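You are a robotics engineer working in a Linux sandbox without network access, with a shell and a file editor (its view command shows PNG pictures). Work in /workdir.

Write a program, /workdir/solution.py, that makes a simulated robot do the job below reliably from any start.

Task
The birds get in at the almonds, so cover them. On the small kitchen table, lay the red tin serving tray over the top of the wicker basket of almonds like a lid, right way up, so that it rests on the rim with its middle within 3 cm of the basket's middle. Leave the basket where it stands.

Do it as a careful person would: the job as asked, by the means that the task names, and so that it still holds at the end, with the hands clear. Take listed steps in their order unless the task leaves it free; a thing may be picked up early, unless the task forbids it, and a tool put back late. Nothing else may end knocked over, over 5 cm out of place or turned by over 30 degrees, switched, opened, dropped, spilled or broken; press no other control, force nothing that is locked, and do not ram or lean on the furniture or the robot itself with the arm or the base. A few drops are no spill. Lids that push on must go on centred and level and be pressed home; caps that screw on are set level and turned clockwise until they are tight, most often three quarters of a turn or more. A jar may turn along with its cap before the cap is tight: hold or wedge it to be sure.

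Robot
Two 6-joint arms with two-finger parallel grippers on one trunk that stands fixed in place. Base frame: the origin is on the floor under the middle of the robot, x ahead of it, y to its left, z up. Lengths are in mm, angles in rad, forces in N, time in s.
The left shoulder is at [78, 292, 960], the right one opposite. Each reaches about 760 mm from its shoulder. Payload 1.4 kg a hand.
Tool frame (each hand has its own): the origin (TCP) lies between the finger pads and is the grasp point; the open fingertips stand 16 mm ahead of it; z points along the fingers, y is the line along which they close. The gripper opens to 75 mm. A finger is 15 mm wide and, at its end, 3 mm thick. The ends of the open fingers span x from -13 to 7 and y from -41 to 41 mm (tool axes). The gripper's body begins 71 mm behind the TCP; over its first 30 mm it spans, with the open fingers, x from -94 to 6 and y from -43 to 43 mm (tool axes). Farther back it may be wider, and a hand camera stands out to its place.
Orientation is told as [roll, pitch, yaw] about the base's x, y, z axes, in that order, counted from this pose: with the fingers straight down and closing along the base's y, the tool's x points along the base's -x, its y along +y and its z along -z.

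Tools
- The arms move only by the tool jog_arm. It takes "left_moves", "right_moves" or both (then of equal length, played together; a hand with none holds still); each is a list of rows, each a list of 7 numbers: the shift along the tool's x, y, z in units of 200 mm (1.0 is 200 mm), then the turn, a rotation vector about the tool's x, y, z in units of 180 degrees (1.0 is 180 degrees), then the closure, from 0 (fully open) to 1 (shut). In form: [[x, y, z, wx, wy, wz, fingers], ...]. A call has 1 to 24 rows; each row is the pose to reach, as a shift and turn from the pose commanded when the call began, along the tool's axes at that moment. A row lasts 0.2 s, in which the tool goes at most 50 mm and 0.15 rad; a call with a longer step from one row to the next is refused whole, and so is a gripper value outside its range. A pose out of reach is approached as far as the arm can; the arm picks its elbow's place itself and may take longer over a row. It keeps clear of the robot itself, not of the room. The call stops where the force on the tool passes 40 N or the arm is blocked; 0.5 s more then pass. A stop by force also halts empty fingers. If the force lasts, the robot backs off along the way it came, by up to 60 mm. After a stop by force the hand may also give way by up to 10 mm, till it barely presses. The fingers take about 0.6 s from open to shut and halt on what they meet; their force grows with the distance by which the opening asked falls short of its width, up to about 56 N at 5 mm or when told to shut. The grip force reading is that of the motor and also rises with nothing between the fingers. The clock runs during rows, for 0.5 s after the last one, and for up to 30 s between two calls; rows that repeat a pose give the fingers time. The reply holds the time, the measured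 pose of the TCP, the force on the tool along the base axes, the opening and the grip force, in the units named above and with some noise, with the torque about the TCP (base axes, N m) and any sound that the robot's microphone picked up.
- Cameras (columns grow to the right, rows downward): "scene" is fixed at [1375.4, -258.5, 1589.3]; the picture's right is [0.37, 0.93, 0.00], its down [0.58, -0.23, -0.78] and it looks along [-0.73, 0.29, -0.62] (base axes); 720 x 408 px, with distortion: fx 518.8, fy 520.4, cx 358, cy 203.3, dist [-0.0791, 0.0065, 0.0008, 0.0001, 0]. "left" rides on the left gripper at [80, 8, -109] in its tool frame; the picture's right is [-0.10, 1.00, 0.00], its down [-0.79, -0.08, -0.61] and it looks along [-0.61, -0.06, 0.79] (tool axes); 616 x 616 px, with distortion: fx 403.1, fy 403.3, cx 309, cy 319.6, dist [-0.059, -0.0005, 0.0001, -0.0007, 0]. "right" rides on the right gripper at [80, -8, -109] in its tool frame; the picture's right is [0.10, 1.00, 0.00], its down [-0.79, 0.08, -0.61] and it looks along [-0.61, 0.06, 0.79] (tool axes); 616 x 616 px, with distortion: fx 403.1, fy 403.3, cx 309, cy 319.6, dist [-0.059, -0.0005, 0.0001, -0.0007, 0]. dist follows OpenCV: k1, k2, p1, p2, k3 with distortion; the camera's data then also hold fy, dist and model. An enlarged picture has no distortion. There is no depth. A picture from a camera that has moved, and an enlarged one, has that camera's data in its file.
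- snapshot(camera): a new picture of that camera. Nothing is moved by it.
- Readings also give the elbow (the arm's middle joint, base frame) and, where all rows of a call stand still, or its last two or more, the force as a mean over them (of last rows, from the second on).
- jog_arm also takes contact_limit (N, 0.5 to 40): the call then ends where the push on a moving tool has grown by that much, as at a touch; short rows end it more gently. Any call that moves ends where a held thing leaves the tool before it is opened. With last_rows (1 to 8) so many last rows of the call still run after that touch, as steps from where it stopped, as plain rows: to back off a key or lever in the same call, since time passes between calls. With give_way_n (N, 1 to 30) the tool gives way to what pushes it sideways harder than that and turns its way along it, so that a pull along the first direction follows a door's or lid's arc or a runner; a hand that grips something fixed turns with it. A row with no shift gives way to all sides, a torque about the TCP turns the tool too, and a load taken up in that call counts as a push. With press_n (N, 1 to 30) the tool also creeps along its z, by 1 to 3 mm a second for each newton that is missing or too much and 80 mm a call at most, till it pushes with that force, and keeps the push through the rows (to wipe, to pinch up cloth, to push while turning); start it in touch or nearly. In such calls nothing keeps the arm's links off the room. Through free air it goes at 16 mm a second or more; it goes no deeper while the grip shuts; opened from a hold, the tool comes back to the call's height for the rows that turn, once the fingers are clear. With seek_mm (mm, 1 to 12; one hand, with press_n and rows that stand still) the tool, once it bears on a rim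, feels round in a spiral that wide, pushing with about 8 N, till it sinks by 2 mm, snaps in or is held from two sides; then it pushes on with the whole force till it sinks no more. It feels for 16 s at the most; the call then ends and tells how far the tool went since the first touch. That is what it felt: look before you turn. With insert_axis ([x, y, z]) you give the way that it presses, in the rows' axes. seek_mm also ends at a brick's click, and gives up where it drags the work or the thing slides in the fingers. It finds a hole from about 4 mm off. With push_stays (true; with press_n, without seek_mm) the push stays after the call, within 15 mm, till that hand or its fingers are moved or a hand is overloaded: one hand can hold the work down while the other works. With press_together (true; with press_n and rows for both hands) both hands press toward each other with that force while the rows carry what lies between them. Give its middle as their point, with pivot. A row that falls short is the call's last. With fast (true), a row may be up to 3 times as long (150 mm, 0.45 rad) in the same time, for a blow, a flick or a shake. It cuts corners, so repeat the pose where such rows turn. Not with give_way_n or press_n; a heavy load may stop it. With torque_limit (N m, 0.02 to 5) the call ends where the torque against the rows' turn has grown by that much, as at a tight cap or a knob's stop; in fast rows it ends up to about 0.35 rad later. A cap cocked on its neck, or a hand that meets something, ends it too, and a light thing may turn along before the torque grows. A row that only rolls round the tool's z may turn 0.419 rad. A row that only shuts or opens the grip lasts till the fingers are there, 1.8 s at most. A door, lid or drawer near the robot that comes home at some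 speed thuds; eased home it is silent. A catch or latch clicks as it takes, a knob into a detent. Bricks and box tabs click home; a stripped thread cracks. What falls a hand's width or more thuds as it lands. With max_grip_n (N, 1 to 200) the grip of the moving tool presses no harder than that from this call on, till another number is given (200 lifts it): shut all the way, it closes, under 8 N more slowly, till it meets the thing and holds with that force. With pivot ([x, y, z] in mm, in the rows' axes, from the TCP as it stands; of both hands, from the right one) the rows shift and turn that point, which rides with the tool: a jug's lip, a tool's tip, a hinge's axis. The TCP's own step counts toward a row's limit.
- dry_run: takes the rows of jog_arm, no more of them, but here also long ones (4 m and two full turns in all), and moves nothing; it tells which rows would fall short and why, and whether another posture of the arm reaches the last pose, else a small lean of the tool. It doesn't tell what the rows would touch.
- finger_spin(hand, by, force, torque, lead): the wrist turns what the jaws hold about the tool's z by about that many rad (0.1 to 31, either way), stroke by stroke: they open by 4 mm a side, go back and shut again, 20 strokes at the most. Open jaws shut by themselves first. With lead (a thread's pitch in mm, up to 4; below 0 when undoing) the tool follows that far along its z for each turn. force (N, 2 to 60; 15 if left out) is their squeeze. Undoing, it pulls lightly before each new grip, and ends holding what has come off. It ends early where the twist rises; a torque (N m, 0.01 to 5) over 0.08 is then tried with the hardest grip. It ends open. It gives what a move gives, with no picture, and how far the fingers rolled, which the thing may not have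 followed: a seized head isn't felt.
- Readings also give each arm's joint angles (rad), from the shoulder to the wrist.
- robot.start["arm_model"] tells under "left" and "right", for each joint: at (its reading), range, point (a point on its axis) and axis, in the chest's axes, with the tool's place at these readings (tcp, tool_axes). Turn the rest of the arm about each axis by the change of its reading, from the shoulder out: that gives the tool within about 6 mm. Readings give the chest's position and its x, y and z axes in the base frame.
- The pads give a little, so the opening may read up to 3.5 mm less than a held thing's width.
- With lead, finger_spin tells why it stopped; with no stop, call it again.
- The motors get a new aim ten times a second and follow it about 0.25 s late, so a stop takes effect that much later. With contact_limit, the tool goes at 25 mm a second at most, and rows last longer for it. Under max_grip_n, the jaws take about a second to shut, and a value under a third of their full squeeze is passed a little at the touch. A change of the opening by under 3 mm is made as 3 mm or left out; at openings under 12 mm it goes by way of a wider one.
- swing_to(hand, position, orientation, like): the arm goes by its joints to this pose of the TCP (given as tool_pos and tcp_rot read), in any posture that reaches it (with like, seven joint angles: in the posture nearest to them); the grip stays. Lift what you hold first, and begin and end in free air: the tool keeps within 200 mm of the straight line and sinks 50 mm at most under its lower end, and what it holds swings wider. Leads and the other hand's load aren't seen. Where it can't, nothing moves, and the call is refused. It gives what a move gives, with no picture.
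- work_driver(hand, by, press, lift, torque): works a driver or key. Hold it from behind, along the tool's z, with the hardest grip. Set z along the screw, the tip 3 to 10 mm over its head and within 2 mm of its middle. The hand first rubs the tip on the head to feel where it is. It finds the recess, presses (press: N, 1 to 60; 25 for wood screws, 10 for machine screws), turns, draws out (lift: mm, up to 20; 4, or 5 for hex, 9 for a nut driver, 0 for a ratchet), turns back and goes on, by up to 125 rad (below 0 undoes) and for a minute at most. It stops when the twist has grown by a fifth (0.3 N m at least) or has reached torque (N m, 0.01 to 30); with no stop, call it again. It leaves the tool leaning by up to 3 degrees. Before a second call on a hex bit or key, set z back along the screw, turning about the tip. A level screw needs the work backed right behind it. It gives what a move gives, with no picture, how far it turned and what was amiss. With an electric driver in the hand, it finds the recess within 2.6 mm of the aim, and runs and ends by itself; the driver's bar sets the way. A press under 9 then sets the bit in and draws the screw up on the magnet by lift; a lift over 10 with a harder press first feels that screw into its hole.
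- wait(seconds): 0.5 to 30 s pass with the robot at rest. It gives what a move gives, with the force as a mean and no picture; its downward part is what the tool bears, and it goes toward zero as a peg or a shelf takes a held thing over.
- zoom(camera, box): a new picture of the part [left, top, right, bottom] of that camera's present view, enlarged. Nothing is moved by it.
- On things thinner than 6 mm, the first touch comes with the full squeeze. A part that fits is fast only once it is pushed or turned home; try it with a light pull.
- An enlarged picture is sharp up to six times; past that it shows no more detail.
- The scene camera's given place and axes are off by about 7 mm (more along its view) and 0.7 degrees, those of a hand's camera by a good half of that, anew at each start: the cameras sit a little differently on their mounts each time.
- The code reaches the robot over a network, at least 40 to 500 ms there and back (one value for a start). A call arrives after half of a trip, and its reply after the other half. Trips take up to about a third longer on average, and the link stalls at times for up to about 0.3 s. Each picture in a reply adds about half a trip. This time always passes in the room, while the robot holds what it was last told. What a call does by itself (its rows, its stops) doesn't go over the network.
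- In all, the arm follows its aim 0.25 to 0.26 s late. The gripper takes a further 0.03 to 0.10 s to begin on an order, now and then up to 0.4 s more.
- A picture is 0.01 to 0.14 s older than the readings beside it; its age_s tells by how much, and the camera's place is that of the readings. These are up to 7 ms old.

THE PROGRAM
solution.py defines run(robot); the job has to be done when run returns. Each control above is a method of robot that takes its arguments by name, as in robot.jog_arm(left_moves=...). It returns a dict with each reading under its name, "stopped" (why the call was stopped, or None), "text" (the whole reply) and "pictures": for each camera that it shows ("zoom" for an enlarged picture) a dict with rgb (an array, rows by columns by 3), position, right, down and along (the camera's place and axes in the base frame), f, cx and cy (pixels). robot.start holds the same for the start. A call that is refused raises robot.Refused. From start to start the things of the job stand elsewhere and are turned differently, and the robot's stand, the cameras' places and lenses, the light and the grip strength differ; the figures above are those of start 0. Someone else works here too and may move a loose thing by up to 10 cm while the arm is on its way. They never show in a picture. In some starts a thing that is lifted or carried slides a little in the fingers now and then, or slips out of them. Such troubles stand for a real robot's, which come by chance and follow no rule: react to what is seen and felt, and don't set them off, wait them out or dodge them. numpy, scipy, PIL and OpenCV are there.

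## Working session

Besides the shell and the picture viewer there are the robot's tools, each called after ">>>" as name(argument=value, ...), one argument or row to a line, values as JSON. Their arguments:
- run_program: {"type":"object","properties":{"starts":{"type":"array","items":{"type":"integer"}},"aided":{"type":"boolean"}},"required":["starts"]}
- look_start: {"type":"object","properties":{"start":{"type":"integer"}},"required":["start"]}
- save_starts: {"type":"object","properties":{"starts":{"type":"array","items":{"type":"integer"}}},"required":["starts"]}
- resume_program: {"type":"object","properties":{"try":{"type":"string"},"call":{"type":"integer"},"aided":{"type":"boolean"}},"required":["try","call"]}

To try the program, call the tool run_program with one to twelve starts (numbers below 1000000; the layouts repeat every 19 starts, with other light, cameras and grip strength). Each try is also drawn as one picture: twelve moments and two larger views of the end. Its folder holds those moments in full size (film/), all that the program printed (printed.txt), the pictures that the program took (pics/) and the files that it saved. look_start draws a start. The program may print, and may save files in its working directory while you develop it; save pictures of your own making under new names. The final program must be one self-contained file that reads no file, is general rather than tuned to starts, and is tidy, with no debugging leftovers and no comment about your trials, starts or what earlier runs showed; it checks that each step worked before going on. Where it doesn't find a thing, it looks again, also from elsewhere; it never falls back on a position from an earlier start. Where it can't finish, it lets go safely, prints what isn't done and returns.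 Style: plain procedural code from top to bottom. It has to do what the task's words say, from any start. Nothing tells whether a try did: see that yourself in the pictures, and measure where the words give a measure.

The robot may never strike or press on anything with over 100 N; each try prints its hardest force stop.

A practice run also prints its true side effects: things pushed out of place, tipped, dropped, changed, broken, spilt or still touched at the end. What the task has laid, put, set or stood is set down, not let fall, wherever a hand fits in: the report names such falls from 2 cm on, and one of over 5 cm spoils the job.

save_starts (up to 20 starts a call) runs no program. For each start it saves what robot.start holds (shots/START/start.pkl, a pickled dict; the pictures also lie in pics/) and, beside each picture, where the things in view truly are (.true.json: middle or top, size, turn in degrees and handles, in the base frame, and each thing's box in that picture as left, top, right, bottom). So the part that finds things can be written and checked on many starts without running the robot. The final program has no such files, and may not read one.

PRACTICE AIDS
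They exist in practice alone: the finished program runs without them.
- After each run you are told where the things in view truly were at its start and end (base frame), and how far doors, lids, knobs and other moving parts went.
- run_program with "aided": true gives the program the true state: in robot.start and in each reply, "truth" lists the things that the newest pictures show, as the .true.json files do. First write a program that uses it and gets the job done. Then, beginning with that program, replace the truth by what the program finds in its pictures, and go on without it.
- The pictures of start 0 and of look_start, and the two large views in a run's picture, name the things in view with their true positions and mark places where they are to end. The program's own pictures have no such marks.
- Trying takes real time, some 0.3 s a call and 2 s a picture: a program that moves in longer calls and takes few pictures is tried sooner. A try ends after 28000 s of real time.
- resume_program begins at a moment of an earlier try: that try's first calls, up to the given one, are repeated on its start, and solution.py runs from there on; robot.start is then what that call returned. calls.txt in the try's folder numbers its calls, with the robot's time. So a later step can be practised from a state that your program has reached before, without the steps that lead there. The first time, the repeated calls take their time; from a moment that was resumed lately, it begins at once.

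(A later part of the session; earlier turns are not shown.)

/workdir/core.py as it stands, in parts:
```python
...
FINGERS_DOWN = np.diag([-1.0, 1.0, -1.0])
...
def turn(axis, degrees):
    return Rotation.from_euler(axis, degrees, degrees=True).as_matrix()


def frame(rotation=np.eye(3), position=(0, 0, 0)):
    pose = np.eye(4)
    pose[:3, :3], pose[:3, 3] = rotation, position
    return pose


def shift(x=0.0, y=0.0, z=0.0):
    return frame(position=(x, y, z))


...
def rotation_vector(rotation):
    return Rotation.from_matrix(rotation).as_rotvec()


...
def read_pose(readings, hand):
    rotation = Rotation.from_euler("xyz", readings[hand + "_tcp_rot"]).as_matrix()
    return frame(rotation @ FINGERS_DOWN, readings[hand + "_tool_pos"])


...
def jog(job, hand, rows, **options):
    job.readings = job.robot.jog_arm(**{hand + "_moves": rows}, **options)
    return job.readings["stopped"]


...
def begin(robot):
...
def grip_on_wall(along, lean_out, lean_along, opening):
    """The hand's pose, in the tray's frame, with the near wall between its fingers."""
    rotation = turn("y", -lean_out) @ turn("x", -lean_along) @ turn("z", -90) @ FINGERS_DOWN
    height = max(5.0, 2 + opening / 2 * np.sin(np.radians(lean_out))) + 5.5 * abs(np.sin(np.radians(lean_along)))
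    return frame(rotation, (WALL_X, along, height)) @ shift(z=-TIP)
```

```bash
cd /workdir && ls && cat core.py
```

```text
base.py
col.py
core.py
e1.py
exp.py
fing.pkl
h.png
kin.py
m.png
m0.png
m12.png
m18.png
m6.png
mont.py
pics
runs
shots
solution.py
spy.py
start0
summ.py
t1.py
t2.py
t3.py
t4.py
t5.py
t6.py
t7.py
t8.py
t9.py
vis.py
"""Lay the red serving tray over the basket of almonds like a lid.

Poses are 4x4 matrices in the base frame, lengths in mm, angles in degrees.
The tray's own frame lies in the middle of its underside, with x across it, away
from the robot, and y along it.
"""
from types import SimpleNamespace

import cv2
import numpy as np
from scipy.ndimage import gaussian_filter1d, map_coordinates
from scipy.spatial.transform import Rotation

HANDS = ("left", "right")
TABLE_Z = 760.0
RIM_Z = TABLE_Z + 30.0
TRAY_SIZE = (109.0, 159.0, 28.0)        # half width, half length, corner radius
BASKET_SIZE = (87.5, 67.5, 28.0)
WALL_X = -107.5                         # middle of the tray's near wall
WALL_HEIGHT = 21.5
TIP = 16.0                              # fingertips ahead of the TCP
OPEN = 75.0
FINGERS_DOWN = np.diag([-1.0, 1.0, -1.0])
CAMERA_AT = {"left": (80.0, 8.0, -109.0), "right": (80.0, -8.0, -109.0)}
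FINGER_OUTLINE = np.array([[5.9, 45.3, -12.0], [6.1, 40.5, 15.1], [6.1, 37.5, 15.1],
                           [-4.9, 37.5, 15.1], [-18.0, 37.5, 0.0]])


# ---------------------------------------------------------------- geometry

def turn(axis, degrees):
    return Rotation.from_euler(axis, degrees, degrees=True).as_matrix()


def frame(rotation=np.eye(3), position=(0, 0, 0)):
    pose = np.eye(4)
    pose[:3, :3], pose[:3, 3] = rotation, position
    return pose


def shift(x=0.0, y=0.0, z=0.0):
    return frame(position=(x, y, z))


def apply(pose, points):
    return np.asarray(points, float) @ pose[:3, :3].T + pose[:3, 3]


def rotation_vector(rotation):
    return Rotation.from_matrix(rotation).as_rotvec()


def yaw_of(pose):
    return np.degrees(np.arctan2(pose[1, 0], pose[0, 0]))


def tilt_of(pose):
    return np.degrees(np.arccos(min(1.0, pose[2, 2])))


def levelled(pose, z):
    return frame(turn("z", yaw_of(pose)), (pose[0, 3], pose[1, 3], z))


def gap(a, b):
    """Distance and angle between two poses."""
    return (np.linalg.norm(a[:3, 3] - b[:3, 3]),
            np.degrees(np.linalg.norm(rotation_vector(a[:3, :3] @ b[:3, :3].T))))


def rounded_box(size, profile):
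    """Stations round a rounded box: their points (one per inset and height) and tangents."""
    half_x, half_y, radius = size
    points, normals = [], []
    for quarter in range(4):
        a, b = (half_y, half_x) if quarter % 2 else (half_x, half_y)
        along = np.arange(radius - b + 2.5, b - radius, 5.0)
        angle = (np.arange(8) + 0.5) / 8 * np.pi / 2
        arc = np.c_[np.cos(angle), np.sin(angle), np.zeros(8)]
        side = np.c_[np.full(len(along), a), along, np.zeros(len(along))]
        spin = turn("z", 90 * quarter).T
        points.append(np.r_[side, [a - radius, b - radius, 0] + radius * arc] @ spin)
        normals.append(np.r_[np.tile([1.0, 0, 0], (len(along), 1)), arc] @ spin)
    points, normals = np.vstack(points), np.vstack(normals)
    rings = np.stack([points - inset * normals + [0, 0, z] for inset, z in profile], 1)
    return rings, np.cross([0, 0, 1.0], normals)


TRAY = rounded_box(TRAY_SIZE, [(0, WALL_HEIGHT), (2, 2)])
BASKET = rounded_box(BASKET_SIZE, [(2, 28), (0, 24), (1.5, 3)])


# ---------------------------------------------------------------- pictures

def camera_pose(picture):
    axes = np.c_[picture["right"], picture["down"], picture["along"]]
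    return frame(Rotation.from_matrix(axes).as_matrix(), picture["position"])


def make_view(picture, pose, gains):
    """A picture with its colour cast removed and the camera's best known pose."""
    return SimpleNamespace(rgb=(picture["rgb"] * gains).astype(np.float32), pose=pose,
                           f=picture["f"], fy=picture.get("fy", picture["f"]),
                           cx=picture["cx"], cy=picture["cy"],
                           dist=picture.get("dist", np.zeros(5)))


def colour_gains(picture):
    """Gains that make the room's pale surfaces a neutral, slightly green grey."""
    rgb = picture["rgb"].reshape(-1, 3)[::7].astype(float)
    light = rgb.sum(1)
    pale = rgb[(light > np.percentile(light, 60)) & (rgb.max(1) < 250)
               & (np.ptp(rgb, axis=1) < 0.35 * rgb.max(1))]
    if len(pale) < 200:
        return np.ones(3)
    grey = np.median(pale / pale.mean(1, keepdims=True), 0)
    return np.clip(np.array([0.99, 1.03, 0.98]) / grey, 0.85, 1.15)


def project(view, points):
    """Pixels of these points, and whether they are in the picture."""
    local = (points - view.pose[:3, 3]) @ view.pose[:3, :3]
    depth = np.maximum(local[..., 2], 1.0)
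    x, y = local[..., 0] / depth, local[..., 1] / depth
    r2 = np.minimum(x * x + y * y, 2.0)
    k1, k2, p1, p2, k3 = view.dist
    radial = 1 + r2 * (k1 + r2 * (k2 + r2 * k3))
    u = view.cx + view.f * (x * radial + 2 * p1 * x * y + p2 * (r2 + 2 * x * x))
    v = view.cy + view.fy * (y * radial + 2 * p2 * x * y + p1 * (r2 + 2 * y * y))
    rows, columns = view.rgb.shape[:2]
    inside = (depth > 30) & (r2 < 2) & (u > 2) & (u < columns - 3) & (v > 2) & (v < rows - 3)
    return np.stack([u, v], -1), inside


def sample(image, pixels):
    return cv2.remap(image, pixels.astype(np.float32), None, cv2.INTER_LINEAR)


def redness(view):
    r, g, b = cv2.split(cv2.GaussianBlur(view.rgb, (0, 0), 0.8))
    return (r - g - np.abs(g - b)) / (r + g + b + 20)


def wickerness(view):
    r, g, b = cv2.split(cv2.GaussianBlur(view.rgb, (0, 0), 0.8))
    straw = np.minimum(np.minimum(g - b, 4 * (r - g)), 3 * (g - b) - 1.5 * (r - g))
    return np.clip(straw / (r + g + b + 20), 0, 0.14)


def search(view, colour, size, height, band, count):
    """Likeliest poses of a level rounded box of this colour, found in a view from above."""
    cell = 6.0
    xs, ys = np.arange(50, 1100, cell), np.arange(-850, 750, cell)
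    pixels, inside = project(view, np.stack(np.broadcast_arrays(xs[None], ys[:, None], height), -1))
    above = sample(cv2.GaussianBlur(colour, (0, 0), 1.0), pixels) * inside
    half_x, half_y, radius = size
    reach = int((np.hypot(half_x, half_y) + 22) / cell)
    grid = np.arange(-reach, reach + 1) * cell
    yaws, scores = np.arange(-90, 90, 4.0), []
    for yaw in np.radians(yaws):
        a = np.abs(grid[None] * np.cos(yaw) + grid[:, None] * np.sin(yaw)) - half_x + radius
        b = np.abs(grid[:, None] * np.cos(yaw) - grid[None] * np.sin(yaw)) - half_y + radius
        outside = np.hypot(np.maximum(a, 0), np.maximum(b, 0)) + np.minimum(np.maximum(a, b), 0) - radius
        inner, outer = (outside < 0) & (outside > -band), (outside > 3) & (outside < 22)
        kernel = (inner / inner.sum() - outer / outer.sum()).astype(np.float32)
        scores.append(cv2.filter2D(above, -1, kernel, borderType=cv2.BORDER_CONSTANT))
    scores = np.array(scores)
    best, poses = scores.max(0), []
    for _ in range(count):
        i, j = np.unravel_index(np.argmax(best), best.shape)
        poses.append(frame(turn("z", yaws[np.argmax(scores[:, i, j])]), (xs[j], ys[i], height)))
        best[np.hypot(xs[None] - xs[j], ys[:, None] - ys[i]) < 70] = -1
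    return poses


def find_edges(view, colour, shape, pose, reach):
    """Where the colour ends, within reach (mm) of each point of the shape's silhouette."""
    rings, tangents = shape
    pixels, inside = project(view, apply(pose, rings))
    tangent = project(view, apply(pose, rings[:, 0] + tangents))[0] - pixels[:, 0]
    tangent /= np.linalg.norm(tangent, axis=1, keepdims=True) + 1e-9
    normal = np.c_[-tangent[:, 1], tangent[:, 0]]
    each = np.arange(len(rings))
    ring = np.argmax(np.einsum("ijk,ik->ij", pixels, normal), 1)
    points, pixels, inside = rings[each, ring], pixels[each, ring], inside[each, ring]
    scale = view.f / np.maximum((apply(pose, points) - view.pose[:3, 3]) @ view.pose[:3, 2], 30)
    steps = np.arange(-66, 67)
    lines = (pixels[:, None] + steps[:, None] * normal[:, None]
             + np.array([-2, 0, 2])[:, None, None, None] * tangent[:, None])
    profile = map_coordinates(colour, [lines[..., 1], lines[..., 0]], order=1, mode="nearest")
    drop = -gaussian_filter1d(profile, 1.3, axis=2, order=1)
    drop = (drop.mean(0) + drop.min(0)) / 2
    near = np.abs(steps) <= np.clip(reach * scale, 2.5, 60)[:, None] + 1
    peak = np.argmax(np.where(near, drop, -1), 1)
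    before, at, after = drop[each, peak - 1], drop[each, peak], drop[each, peak + 1]
    bend = np.minimum(before - 2 * at + after, -1e-9)
    offset = steps[peak] + np.clip(0.5 * (before - after) / bend, -0.5, 0.5)
    good = inside & (at > 0.04 * np.percentile(colour[::4, ::4], 99.5)) & (at >= before) & (at >= after)
    return (points[good], (pixels + offset[:, None] * normal)[good], normal[good],
            scale[good], ring[good])


def fit_outline(view, colour, shape, guess, doubt, reaches):
    """Refine a pose on the silhouette; doubt is the guess's error (3 x mm, 3 x degrees).

    Gives the pose and the share of the whole outline that bears it out.
    """
    def moved(change):
        spin = Rotation.from_rotvec(np.radians(change[3:])).as_matrix()
        return frame(spin @ guess[:3, :3], guess[:3, 3] + change[:3])

    def misses(change):
        return np.sum((project(view, apply(moved(change), points))[0] - pixels) * normal, 1) / scale

    prior, change = np.array(doubt, float) ** -2, np.zeros(6)
    for reach in reaches:
        points, pixels, normal, scale, ring = find_edges(view, colour, shape, moved(change), reach)
        if len(points) < 15:
            return guess, 0.0
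        noise = 2 * np.hypot(0.5 / scale, np.where(ring == 0, 0.5, 1.2))
        slack = max(reach / 5, 0.8)
        for _ in range(5):
            miss = misses(change)
            slope = np.stack([(misses(change + step) - miss) / 0.01 for step in 0.01 * np.eye(6)], 1)
            weight = (1 + (miss / slack) ** 2) ** -1.5 / noise ** 2
            change -= np.linalg.solve(slope.T @ (slope * weight[:, None]) + np.diag(prior),
                                      slope.T @ (weight * miss) + prior * change)
    agree = np.abs(misses(change)) < np.maximum(1.5 * slack + 0.3, 1 / scale)
    return moved(change), agree.sum() / len(shape[0])


def facing_away(pose):
    """The same tray or basket, with its x axis pointing away from the robot."""
    return pose if pose[:2, 0] @ pose[:2, 3] > 0 else pose @ frame(turn("z", 180))


def find_tray(view, expected=None):
    """The tray's pose and how much of its outline was seen, wherever it lies."""
    colour = redness(view)
    guesses = [] if expected is None else [expected]
    for height in (TABLE_Z, RIM_Z):
        found = search(view, np.clip(colour, 0, 0.3), TRAY_SIZE, height + 15, 15, 1)[0]
        guesses.append(levelled(found, height))
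    fits = [fit_outline(view, colour, TRAY, guess, (30, 30, 25, 6, 6, 6), (35, 25, 15, 8, 5, 3, 2))
            for guess in guesses]
    pose, seen = max(fits, key=lambda fit: fit[1])
    return facing_away(pose), seen


def count_almonds(view, basket):
    grid = np.arange(-120, 121, 2.0)
    pixels, inside = project(view, apply(basket, np.stack(np.broadcast_arrays(grid[None], grid[:, None], 18.0), -1)))
    r, g, b = cv2.split(sample(view.rgb, pixels))
    orange = np.maximum(np.minimum(r - b, 3 * (r - g)), 0) * inside
    fine, wide = cv2.GaussianBlur(orange, (0, 0), 3), cv2.GaussianBlur(orange, (0, 0), 8)
    blob = (fine - wide) / (wide + 10)
    peaks = (blob > 0.15) & (blob == cv2.dilate(blob, np.ones((9, 9))))
    return int((peaks & (np.abs(grid[None]) < 65) & (np.abs(grid[:, None]) < 48)).sum())


def find_basket(view):
    """The pose of the wicker outline that has almonds in it, or None."""
    colour, best, best_seen = wickerness(view), None, 0.5
    for found in search(view, colour, (85, 70, 28), TABLE_Z + 18, 50, 3):
        for quarter in (0, 90):
            guess = levelled(found, TABLE_Z) @ frame(turn("z", quarter))
            pose, seen = fit_outline(view, colour, BASKET, guess, (15, 15, 0.1, 0.01, 0.01, 8), (25, 25, 18, 12))
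            if seen > best_seen and count_almonds(view, pose) >= 5:
                best, best_seen = facing_away(pose), seen
    return best


def locate_camera_on_hand(pictures, mount):
    """Correct a hand camera's mount so that the open fingers lie where its pictures show them."""
    starts, steps = FINGER_OUTLINE[:-1], np.diff(FINGER_OUTLINE, axis=0)
    counts = (16, 5, 10, 10)
    points = np.vstack([a + (np.arange(n)[:, None] + 0.5) / n * d for a, d, n in zip(starts, steps, counts)])
    tangents = np.repeat(steps, counts, axis=0)
    points, tangents = np.r_[points, points * [1, -1, 1]], np.r_[tangents, tangents * [1, -1, 1]]
    view = make_view(pictures[0], mount, 1.0)
    tangent = project(view, points + 0.01 * tangents)[0] - project(view, points)[0]
    tangent /= np.linalg.norm(tangent, axis=1, keepdims=True)
    logs = [cv2.GaussianBlur(np.log(p["rgb"].astype(np.float32) + 12), (0, 0), 1.2) for p in pictures]
    slopes = [(cv2.Sobel(log, -1, 1, 0), cv2.Sobel(log, -1, 0, 1)) for log in logs]
    offset = np.zeros(3)
    for span, step in (((13, 13, 18), (1, 1, 2)), ((1.5, 1.5, 3), (0.25, 0.25, 0.5))):
        grid = np.meshgrid(*[np.arange(-s, s + 0.01, d) for s, d in zip(span, step)])
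        offsets = offset + np.stack(grid, -1).reshape(-1, 3) @ mount[:3, :3].T
        pixels = project(view, points[None] - offsets[:, None])[0]
        score = sum(np.sqrt(np.abs(sample(dx, pixels) * tangent[:, 1:] - sample(dy, pixels) * tangent[:, :1])
                            .mean(-1)).mean(1) for dx, dy in slopes)
        offset = offsets[np.argmax(score)]
    return shift(*offset) @ mount


# ---------------------------------------------------------------- arms

def read_pose(readings, hand):
    rotation = Rotation.from_euler("xyz", readings[hand + "_tcp_rot"]).as_matrix()
    return frame(rotation @ FINGERS_DOWN, readings[hand + "_tool_pos"])


def hand_pose(job, hand):
    """Where the hand truly is: its reading, corrected by what the cameras last showed."""
    read, error = read_pose(job.readings, hand), job.arms[hand].error
    return frame(error[:3, :3] @ read[:3, :3], read[:3, 3] + error[:3, 3])


def as_read(job, hand, pose):
    """What the readings will say when the hand truly is at this pose."""
    error = job.arms[hand].error
    return frame(error[:3, :3].T @ pose[:3, :3], pose[:3, 3] - error[:3, 3])


def learn_hand_pose(job, hand, pose):
    read = read_pose(job.readings, hand)
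    job.arms[hand].error = frame(pose[:3, :3] @ read[:3, :3].T, pose[:3, 3] - read[:3, 3])


def solve_joints(job, hand, pose):
    """Joint angles that give this read pose, or None."""
    arm = job.arms[hand]
    target = np.linalg.inv(job.chest) @ pose
    change = np.zeros(6)
    home, wanted = arm.tool[:2, 3] - arm.points[0, :2], target[:2, 3] - arm.points[0, :2]
    change[0] = arm.axes[0, 2] * (np.arctan2(wanted[1], wanted[0]) - np.arctan2(home[1], home[0]))
    for _ in range(25):
        spins = Rotation.from_rotvec(arm.axes * change[:, None]).as_matrix()
        link, axes, points = np.eye(4), [], []
        for axis, point, spin in zip(arm.axes, arm.points, spins):
            axes.append(link[:3, :3] @ axis)
            points.append(apply(link, point))
            link = link @ frame(spin, point - spin @ point)
        tool = link @ arm.tool
        miss = np.r_[target[:3, 3] - tool[:3, 3], 200 * rotation_vector(target[:3, :3] @ tool[:3, :3].T)]
        if np.linalg.norm(miss) < 0.5:
            return arm.at + change
        slope = np.c_[np.cross(axes, tool[:3, 3] - np.array(points)), 200 * np.array(axes)].T
        step = np.linalg.solve(slope.T @ slope + 20 * np.eye(6), slope.T @ miss)
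        change += step / max(1.0, np.abs(step).max() / 0.5)
        change[2] = max(change[2], 0.35 - arm.at[2])
    return None


def reaches(job, hand, pose, elbow=0.6):
    """Whether the arm gets there with its elbow still bent and no joint at its end."""
    joints = solve_joints(job, hand, as_read(job, hand, pose))
    limits = job.arms[hand].limits
    return (joints is not None and joints[2] > elbow
            and bool(np.all((joints > limits[:, 0] + 0.08) & (joints < limits[:, 1] - 0.08))))


def jog(job, hand, rows, **options):
    job.readings = job.robot.jog_arm(**{hand + "_moves": rows}, **options)
    return job.readings["stopped"]


def move(job, hand, pose, stride=30.0, **options):
    """Go straight to a true pose, stride mm a row. Gives the reason for a stop, if any."""
    while True:
        step = np.linalg.inv(read_pose(job.readings, hand)) @ as_read(job, hand, pose)
        spin = rotation_vector(step[:3, :3])
        count = int(max(1, np.linalg.norm(step[:3, 3]) / stride + 1, np.linalg.norm(spin) / (0.004 * stride) + 1))
        shares = np.arange(1, min(count, 23) + 1) / count
        rows = [[*(step[:3, 3] * s / 200), *(spin * s / np.pi), job.arms[hand].closure] for s in shares]
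        stopped = jog(job, hand, rows + rows[-1:], **options)
        if stopped or count <= 23 or gap(hand_pose(job, hand), pose)[0] > np.linalg.norm(step[:3, 3]) - 10:
            return stopped


def settle(job, hand, pose, within=2.5, stride=30.0):
    """Go to a pose and make up for the arm's trailing."""
    for _ in range(3):
        stopped = move(job, hand, pose, stride)
        distance, angle = gap(hand_pose(job, hand), pose)
        if stopped or (distance < within and angle < 0.5 * within):
            break
    return stopped


def set_fingers(job, hand, opening, **options):
    job.arms[hand].closure = 1 - opening / OPEN
    jog(job, hand, [[0, 0, 0, 0, 0, 0, job.arms[hand].closure]] * 3, **options)


def begin(robot):
    start, arms = robot.start, {}
    for hand in HANDS:
        model, picture = start["arm_model"][hand], start["pictures"][hand]
        used = [i for i, axis in enumerate(model["axis"]) if np.any(axis)]
        mount = np.linalg.inv(read_pose(start, hand)) @ camera_pose(picture)
        mount[:3, 3] = CAMERA_AT[hand]
        arms[hand] = SimpleNamespace(
            at=np.array(model["at"])[used], limits=np.array(model["range"])[used],
            axes=np.array(model["axis"])[used], points=np.array(model["point"])[used],
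            tool=frame(np.array(model["tool_axes"]).T, model["tcp"]),
            error=np.eye(4), closure=0.0, mount=mount, finger_pictures=[picture],
            gains=colour_gains(picture))
    scene = start["pictures"]["scene"]
    return SimpleNamespace(robot=robot, readings=start, arms=arms,
                           chest=frame(np.array(start["chest axes"]).T, start["chest position"]),
                           scene_pose=camera_pose(scene), scene_gains=colour_gains(scene), scene_box=None)


# ---------------------------------------------------------------- looking

def scene_view(job):
    if job.scene_box is None:
        picture = job.robot.snapshot(camera="scene")["pictures"]["scene"]
    else:
        picture = job.robot.zoom(camera="scene", box=job.scene_box)["pictures"]["zoom"]
    return make_view(picture, job.scene_pose, job.scene_gains)


def hand_view(job, hand, calibrate=False):
    arm = job.arms[hand]
    picture = job.robot.snapshot(camera=hand)["pictures"][hand]
    if calibrate and len(arm.finger_pictures) < 3:
        arm.finger_pictures.append(picture)
        arm.mount = locate_camera_on_hand(arm.finger_pictures, arm.mount)
    return make_view(picture, hand_pose(job, hand) @ arm.mount, arm.gains)


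def grip_on_wall(along, lean_out, lean_along, opening):
    """The hand's pose, in the tray's frame, with the near wall between its fingers."""
    rotation = turn("y", -lean_out) @ turn("x", -lean_along) @ turn("z", -90) @ FINGERS_DOWN
    height = max(5.0, 2 + opening / 2 * np.sin(np.radians(lean_out))) + 5.5 * abs(np.sin(np.radians(lean_along)))
    return frame(rotation, (WALL_X, along, height)) @ shift(z=-TIP)
```

```bash
cd /workdir && cat spy.py exp.py e1.py t9.py; ls runs
```

```text
# ======== dev only
np.set_printoptions(precision=1,suppress=True,linewidth=220)
def desc(T):
    L=levelled(T,0)[:3,:3].T@T[:3,:3]; e=Rotation.from_matrix(L).as_euler('xyz',degrees=True)
    return '[%.1f %.1f %.1f | r%.1f p%.1f y%.1f]'%(*T[:3,3],e[0],e[1],yaw_of(T))
class Spy:
    def __init__(s,r): s.r=r; s.start=r.start; s.Refused=r.Refused; s.n=0; s.tr=None; s.truth(r.start)
    def truth(s,r):
        t=r.get('truth')
        if not t: return
        if isinstance(t,dict): t=t.get('things',t)
        for x in t:
            k=x['name'][:3]
            if k in('tin','alm','yel'):
                v=(x['centre'],x['yaw'],x['tilt'],x['foot_top_z'])
                if s.__dict__.get(k)!=v: print('      TRUE',k,*v); s.__dict__[k]=v
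    def __getattr__(s,name):
        f=getattr(s.r,name)
        def g(**kw):
            r=f(**kw); s.n+=1
            if name=='jog_arm':
                for h in HANDS:
                    if h+'_moves' in kw:
                        ex=[l[-150:] for l in r['text'].split('\n') if not l.startswith(('t:','left_','right_','chest')) and 'joints allow' not in l]
                        print('   #%d t%.1f'%(s.n,r['t']),h[0],len(kw[h+'_moves']),r[h+'_tool_pos'],np.degrees(r[h+'_tcp_rot']),'F',r[h+'_contact_force'],'o',r[h+'_opening'],r[h+'_grasp_force'],'q',np.array(r[h+'_joint angles'])[[3,4,6]]*57.3,ex or '')
            s.truth(r); return r
        return g

def grasp(job,hand,tray,K,viewK):
    set_fingers(job,hand,OPEN)
    move(job,hand,tray@viewK)
    tray,seen=find_tray(scene_view(job),tray); print('scene',desc(tray),seen)
    app,seen=find_tray(hand_view(job,hand,True),tray); print('hand',desc(app),seen,job.arms[hand].mount[:3,3])
    learn_hand_pose(job,hand,tray@np.linalg.inv(app)@hand_pose(job,hand)); print('err',desc(job.arms[hand].error))
    K=K(tray)
    job.arms[hand].closure=1-32/OPEN
    for k in range(3):
        settle(job,hand,tray@K@shift(z=-35))
        new,seen=find_tray(scene_view(job),tray); print('scene',desc(new),seen)
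        if gap(new,tray)[0]<8: break
        tray=new
    v=hand_view(job,hand); app,seen=fit_outline(v,redness(v),TRAY,tray,(6,6,2,.7,.7,1.5),(20,12,8,5,3,2)); print('hand',desc(app),seen)
    learn_hand_pose(job,hand,tray@np.linalg.inv(app)@hand_pose(job,hand)); print('err',desc(job.arms[hand].error))
    settle(job,hand,tray@K@shift(z=-30))
    for k in range(3):
        move(job,hand,tray@K,5,contact_limit=10)
        print('tip',apply(np.linalg.inv(tray)@hand_pose(job,hand),[0,0,TIP]))
        if apply(np.linalg.inv(tray@K),hand_pose(job,hand)[:3,3])[2]>-2.5: break
    v=hand_view(job,hand); app,seen=fit_outline(v,redness(v),TRAY,tray,(6,6,2,.7,.7,1.5),(20,12,8,5,3,2)); print('hand',desc(app),seen,apply(np.linalg.inv(app)@hand_pose(job,hand),[0,0,TIP]))
    return tray,K
def track(job,hand,guess,doubt=(10,10,10,4,4,3)):
    v=scene_view(job); T,seen=fit_outline(v,redness(v),TRAY,guess,doubt,(30,20,12,8,5,3,2))
    v=hand_view(job,hand); A,s2=fit_outline(v,redness(v),TRAY,guess,(4,4,3,4,4,3),(20,12,8,5,3,2))
    print('TRACK',desc(T),round(seen,2),'in hand',desc(np.linalg.inv(hand_pose(job,hand)@frame(FINGERS_DOWN@turn('z',90)))@A),round(s2,2),'tip',apply(np.linalg.inv(T)@hand_pose(job,hand),[0,0,TIP]))
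    return T
def setup(robot):
    job=begin(Spy(robot))
    v=make_view(robot.start['pictures']['scene'],job.scene_pose,job.scene_gains)
    tray,seen=find_tray(v); basket=find_basket(v); print(desc(tray),seen,desc(basket))
    pts=np.vstack([apply(T,[[x,y,z] for x in(-190,190) for y in(-200,200) for z in(0,70)]) for T in(tray,basket)])
    uv=project(v,pts)[0]; job.scene_box=[int(max(0,uv[:,0].min())),int(max(0,uv[:,1].min())),int(min(720,uv[:,0].max())),int(min(408,uv[:,1].max()))]
    v=scene_view(job); tray,seen=find_tray(v,tray); print(job.scene_box,v.f,desc(tray),seen)
    job.scene_pose=levelled(tray,TABLE_Z)@np.linalg.inv(tray)@job.scene_pose; v.pose=job.scene_pose
    tray=levelled(tray,TABLE_Z); basket=find_basket(v); print(desc(basket))
    return job,tray,basket
def run(robot):
    job,tray,basket=setup(robot); hand='left'
    move(job,'right',frame(turn('z',0)@FINGERS_DOWN,(300,-250,1000)))
    def K(tray):
        for s in range(0,131,10):
            k=grip_on_wall(s,0,25,32)
            if reaches(job,hand,tray@k): break
        print('s',s); return k
    viewK=shift(20,60,0)@frame(turn('z',25)@turn('x',-10)@turn('z',-90)@FINGERS_DOWN,(WALL_X,K(tray)[1,3]+30,140))
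    print(reaches(job,hand,tray@viewK))
    tray,k=grasp(job,hand,tray,K,viewK)
    set_fingers(job,hand,0,max_grip_n=35)
    T=track(job,hand,tray)
    for z,xy in ((780,tray),(803,tray),(803,tray),(803,None),(803,basket),(803,basket),(788,basket)):
        G=np.linalg.inv(hand_pose(job,hand))@T
        goal=levelled(xy if xy is not None else shift(*(basket[:3,3]-tray[:3,3])/2)@tray,z)
        move(job,hand,goal@np.linalg.inv(G),10)
        T=track(job,hand,hand_pose(job,hand)@G)
    set_fingers(job,hand,30)
    move(job,hand,hand_pose(job,hand)@shift(z=-60),10)
    print('end',desc(find_tray(scene_view(job),T)[0]))
from solution import *
import pickle,json,time
E=[]
for i in range(0,59):
    s=pickle.load(open(f'shots/{i}/start.pkl','rb')); job=begin(SimpleNamespace(start=s)); th=json.load(open(f'shots/{i}/pics/000_scene.true.json'))['things']
    v=make_view(s['pictures']['scene'],job.scene_pose,job.scene_gains); t0=time.time()
    T,seen=find_tray(v); t1=time.time(); v.pose=levelled(T,TABLE_Z)@np.linalg.inv(T)@v.pose; B=find_basket(v); t2=time.time()
    E.append(np.r_[(B[:2,3]-th[1]['centre'][:2])-(T[:2,3]-th[0]['centre'][:2]),yaw_of(B)-th[1]['yaw'],seen*100,T[:2,3]-th[0]['centre'][:2],tilt_of(T)])
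E=np.array(E); print(E.mean(0),E.std(0),E.min(0),E.max(0),t1-t0,t2-t1)
t0=time.time(); print(locate_camera_on_hand([s['pictures']['left']],job.arms['left'].mount)[:3,3],time.time()-t0)
for hand in HANDS:
  for sx in (0,40,80):
    t0=time.time(); print(hand,sx,solve_joints(job,hand,T@grip_on_wall(sx,0,25*(hand=='left'),32)),time.time()-t0)
002_start2
003_start3
006_start1
007_start0
007_start11
```

View /workdir/start0/pics/000_scene.png

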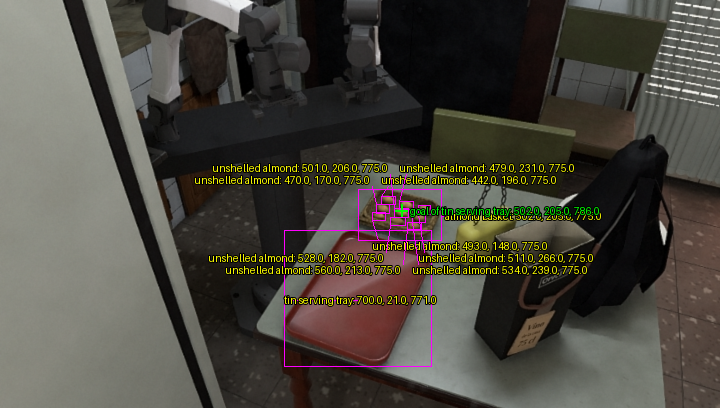

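```bash
cd /workdir && cat runs/007_start11/printed.txt | cut -c1-200; ls runs/007_start11 runs/007_start11/*/
```

```text
      TRUE tin [642.0, 39.0, 771.0] 135.0 0 [760.0, 782.0]
      TRUE alm [502.0, 276.0, 775.0] 45.0 0 [760.0, 790.0]
      TRUE yel [682.0, 399.0, 868.0] 100.0 0 [760.0, 976.0]
[637.6 37.1 759.6 | r-0.2 p0.5 y44.9] 0.865 [498.5 271.6 760.0 | r-0.0 p0.0 y45.5]
[302, 131, 592, 391] 707.2 [638.0 37.7 760.1 | r-0.0 p0.3 y44.9] 0.945
[499.0 272.9 760.0 | r-0.0 p-0.0 y45.5]
   #2 t4.3 r 9 [297.9, -243.2, 999.3] [1.1 0.2 0.6] F [-3.2, 3.0, -0.8] o 74.8 0.0 q [96.6 79.9 10.2] 
s 20
False
   #3 t5.5 l 3 [320.2, 231.4, 990.2] [ 0.2 -0.1  0.1] F [-0.1, -0.9, 0.8] o 75.0 0.1 q [93.  78.3 12.9] 
   #4 t8.1 l 10 [494.4, 59.2, 902.7] [ -0.3 -10.3 -19.8] F [-6.7, 4.5, -1.4] o 75.0 0.1 q [28.2 80.   8.8] 
scene [637.8 38.3 759.3 | r-0.0 p-0.0 y44.9] 0.905
hand [638.7 35.1 759.6 | r-1.6 p2.7 y47.2] 0.74 [  81.9    4.4 -106.5]
err [-1.8 1.4 -0.9 | r3.1 p-0.7 y-2.3]
s 20
   #7 t11.6 l 6 [536.1, -6.9, 816.5] [ -2.6 -26.6 -41.5] F [-8.5, 5.4, 0.1] o 32.4 0.1 q [50.8 42.2 -9. ] 
   #8 t12.6 l 2 [535.2, -10.6, 816.7] [ -2.5 -26.9 -41.8] F [-0.4, -0.3, 1.8] o 32.4 0.2 q [50.8 41.9 -9. ] 
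   #9 t13.6 l 2 [534.4, -10.6, 814.4] [ -2.9 -26.7 -41.6] F [2.1, -1.6, 1.8] o 32.4 0.2 q [50.9 41.8 -8.8] 
scene [638.0 38.1 759.5 | r-0.0 p0.0 y44.9] 0.86
hand [639.0 38.0 759.2 | r0.1 p0.4 y45.1] 0.395
err [-3.5 1.9 -1.6 | r3.3 p-1.0 y-2.5]
   #12 t15.4 l 2 [534.7, -11.1, 805.1] [ -3.5 -25.9 -41.3] F [-7.1, 4.7, 0.2] o 32.4 0.0 q [49.1 42.5 -8.7] 
   #13 t16.4 l 2 [536.5, -12.1, 808.0] [ -3.5 -26.1 -41.3] F [-6.4, 4.3, 0.1] o 32.4 0.0 q [47.7 43.3 -8.7] 
   #14 t18.4 l 7 [544.4, -19.1, 785.3] [ -3.7 -26.2 -40.8] F [4.5, -3.2, -1.0] o 32.4 0.0 q [42.6 43.  -8.1] [" row 7 (left hand): the force on the tool changed by as much as was asked; the commanded 
tip [-107.9   22.4    9.9]
   #15 t19.5 l 2 [544.9, -19.1, 785.5] [ -3.6 -26.3 -40.9] F [0.8, -0.2, -0.3] o 32.4 0.1 q [42.5 43.  -8.3] [" row 2 (left hand): the force on the tool changed by as much as was asked; the commanded 
tip [-107.5   22.1   10.1]
   #16 t20.5 l 2 [545.0, -18.9, 784.7] [ -3.6 -26.3 -40.9] F [-0.4, 0.4, 1.0] o 32.4 0.1 q [42.4 43.  -8.3] [" row 2 (left hand): the force on the tool changed by as much as was asked; the commanded p
tip [-107.3   22.1    9.3]
hand [639.5 38.1 759.7 | r-0.1 p-0.1 y45.1] 0.345 [-108.2   23.8    9. ]
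   #18 t23.0 l 3 [544.8, -19.2, 784.7] [ -3.7 -26.3 -41.2] F [-0.2, 0.0, -0.3] o 2.9 33.1 q [42.4 43.  -8.5] 
      TRUE tin [642.0, 40.0, 771.0] 135.0 0 [760.0, 782.0]
TRACK [638.2 37.7 761.1 | r0.2 p0.4 y45.3] 0.79 in hand [111.3 -16.0 -33.2 | r24.5 p-1.1 y1.5] 0.3 tip [-107.4   23.4    6.7]
   #21 t24.7 l 3 [543.8, -17.8, 786.5] [ -3.6 -26.  -41.3] F [2.9, -1.3, -4.2] o 2.9 33.7 q [42.4 43.6 -8.7] 
      TRUE tin [641.0, 41.0, 771.0] 135.0 0 [760.0, 783.0]
TRACK [636.1 39.4 761.4 | r0.8 p0.5 y45.5] 0.72 in hand [111.6 -17.3 -32.0 | r24.9 p-1.1 y1.5] 0.29 tip [-106.8   23.     7.7]
   #24 t26.9 l 6 [530.1, -11.4, 814.0] [ -4.6 -22.6 -41. ] F [-0.9, 0.9, -4.4] o 2.9 33.1 q [38.5 52.6 -8.6] 
      TRUE tin [626.0, 48.0, 794.0] 135.0 4 [770.0, 818.0]
TRACK [621.8 46.3 783.5 | r3.1 p2.2 y45.2] 0.82 in hand [111.4 -15.8 -32.8 | r24.7 p-0.6 y1.9] 0.35 tip [-107.5   23.1    8.6]
   #27 t29.0 l 4 [545.4, -23.2, 841.4] [ -2.9 -27.2 -42. ] F [2.7, -0.8, -2.3] o 2.9 33.6 q [33.5 52.8 -8.7] 
      TRUE tin [643.0, 35.0, 827.0] 135.0 1 [812.0, 842.0]
TRACK [639.1 32.9 816.3 | r-1.2 p0.7 y45.0] 0.76 in hand [107.2 -16.2 -35.0 | r24.0 p0.7 y0.0] 0.26 tip [-107.1   23.3    8.3]
   #30 t33.2 l 16 [470.0, 98.5, 819.1] [ -2.6 -25.1 -42. ] F [6.7, -4.2, -2.6] o 2.9 33.0 q [ 94.8  25.5 -16.4] 
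      TRUE tin [566.0, 156.0, 805.0] 135.0 1 [791.0, 819.0]
      TRUE tin [566.0, 156.0, 805.0] 135.0 1 [790.0, 819.0]
TRACK [562.3 152.7 794.5 | r0.8 p0.5 y44.9] 0.81 in hand [107.3 -15.9 -34.6 | r24.1 p0.7 y0.1] 0.32 tip [-104.7   24.4    7.1]
   #33 t37.3 l 15 [406.6, 216.1, 825.1] [ -2.8 -26.2 -40.9] F [0.3, -1.1, -3.7] o 2.9 33.3 q [122.3  18.5 -28.9] 
      TRUE tin [501.0, 275.0, 811.0] 136.0 1 [798.0, 823.0]
TRACK [495.7 275.4 798.7 | r0.6 p1.2 y46.3] 0.9 in hand [109.0 -17.5 -34.6 | r24.4 p0.2 y0.9] 0.32 tip [-105.6   20.8    7.9]
   #36 t39.0 l 2 [408.6, 215.0, 827.1] [ -1.7 -27.3 -42.1] F [2.9, -1.0, -3.8] o 2.9 33.6 q [123.   17.3 -29.5] 
      TRUE tin [505.0, 275.0, 815.0] 135.0 1 [801.0, 829.0]
TRACK [498.9 274.3 802.9 | r-0.4 p0.0 y45.8] 0.85 in hand [109.0 -12.7 -34.2 | r23.4 p0.2 y1.3] 0.3 tip [-106.3   20.2    8.3]
   #39 t40.7 l 3 [412.1, 214.4, 819.9] [ -1.  -27.9 -42.8] F [0.6, 1.1, -1.1] o 2.9 33.5 q [123.6  14.8 -29.9] 
      TRUE tin [509.0, 274.0, 810.0] 135.0 2 [793.0, 827.0]
TRACK [503.5 272.5 798.6 | r-1.1 p-0.5 y45.5] 0.85 in hand [107.2 -11.9 -33.7 | r23.4 p0.9 y0.3] 0.27 tip [-106.1   21.1    6.6]
   #42 t42.6 l 3 [421.0, 214.6, 822.0] [  1.2 -29.2 -44.1] F [0.1, 0.2, -0.9] o 29.8 0.0 q [123.6  12.7 -30.3] 
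      TRUE tin [510.0, 273.0, 801.0] 135.0 0 [790.0, 812.0]
   #43 t44.8 l 8 [404.6, 230.9, 874.6] [  2.9 -29.7 -45. ] F [1.6, -1.3, -1.2] o 29.8 0.1 q [123.5  23.1 -32.7] 
end [502.8 275.5 787.6 | r0.8 p0.4 y45.4]
runs/007_start11:
calls.txt
film
film.png
pics
printed.txt
solution.py

runs/007_start11/film/:
00_0s.png
01_6s.png
02_6s.png
03_12s.png
04_18s.png
05_25s.png
06_25s.png
07_33s.png
08_39s.png
09_45s.png
10_45s.png
11_45s.png

runs/007_start11/pics/:
000_left.json
000_left.png
000_right.json
000_right.png
000_scene.json
000_scene.png
001_zoom.json
001_zoom.png
006_zoom.json
006_zoom.png
007_left.json
007_left.png
012_zoom.json
012_zoom.png
013_left.json
013_left.png
020_left.json
020_left.png
022_zoom.json
022_zoom.png
023_left.json
023_left.png
026_zoom.json
026_zoom.png
027_left.json
027_left.png
029_zoom.json
029_zoom.png
030_left.json
030_left.png
032_zoom.json
032_zoom.png
033_left.json
033_left.png
036_zoom.json
036_zoom.png
037_left.json
037_left.png
039_zoom.json
039_zoom.png
040_left.json
040_left.png
043_zoom.json
043_zoom.png
044_left.json
044_left.png
046_zoom.json
046_zoom.png
047_left.json
047_left.png
051_zoom.json
051_zoom.png
```

```bash
cd /workdir && cat > e2.py <<'EOF'
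def run(robot):
    import pickle
    job=begin(robot); rng=np.random.default_rng(1); log=[]
    def rec(hand,rows):
        log.append((hand,rows,{k:v for k,v in job.readings.items() if k not in('pictures','truth')}))
    rec(None,None)
    def go(hand,step,stride=20,hold=1):
        spin=rotation_vector(step[:3,:3])
        n=int(max(1,np.linalg.norm(step[:3,3])/stride+1,np.linalg.norm(spin)/(0.004*stride)+1))
        rows=[[*(step[:3,3]*s/200),*(spin*s/np.pi),0] for s in np.arange(1,n+1)/n]
        rows+=rows[-1:]*hold
        jog(job,hand,rows); rec(hand,rows)
    C=read_pose(job.readings,'right'); T=frame(FINGERS_DOWN,(300,-250,1000)); go('right',np.linalg.inv(C)@T,30)
    print(job.readings['text'])
    print(robot.dry_run(left_moves=[[0.1,0,0,0,0,0,0]])['text'])
    C=read_pose(job.readings,'left')
    R=turn('z',45)@grip_on_wall(0,0,25,32)[:3,:3]
    for p in ((520,20,900),(430,180,900)):
        B=frame(R,p); go('left',np.linalg.inv(C)@B,30); C=B
        for k in range(14):
            T=frame(Rotation.from_rotvec(rng.normal(0,0.04,3)).as_matrix()@R,p+rng.normal(0,12,3)); go('left',np.linalg.inv(C)@T,10); C=T
        go('left',np.linalg.inv(C)@B,10); C=B
        for dz in (-20,4,4,4,4,4,4,4,-4,-4,-4,-4,-4,-4,-4):
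            T=shift(z=dz)@C; go('left',np.linalg.inv(C)@T,10); C=T
    job.readings=robot.wait(seconds=3); rec('left',[[0]*7])
    pickle.dump((log,{k:v for k,v in robot.start.items() if k not in('pictures','truth')}),open('log.pkl','wb'))
EOF
cat core.py e2.py > solution.py; cat runs/007_start11/calls.txt | cut -c1-250 | sed -n 12,18p
```

```text
12 15.4 s jog_arm
13 16.4 s jog_arm
14 18.4 s jog_arm
15 19.5 s jog_arm
16 20.5 s jog_arm
17 20.6 s snapshot
18 23.0 s jog_arm
```

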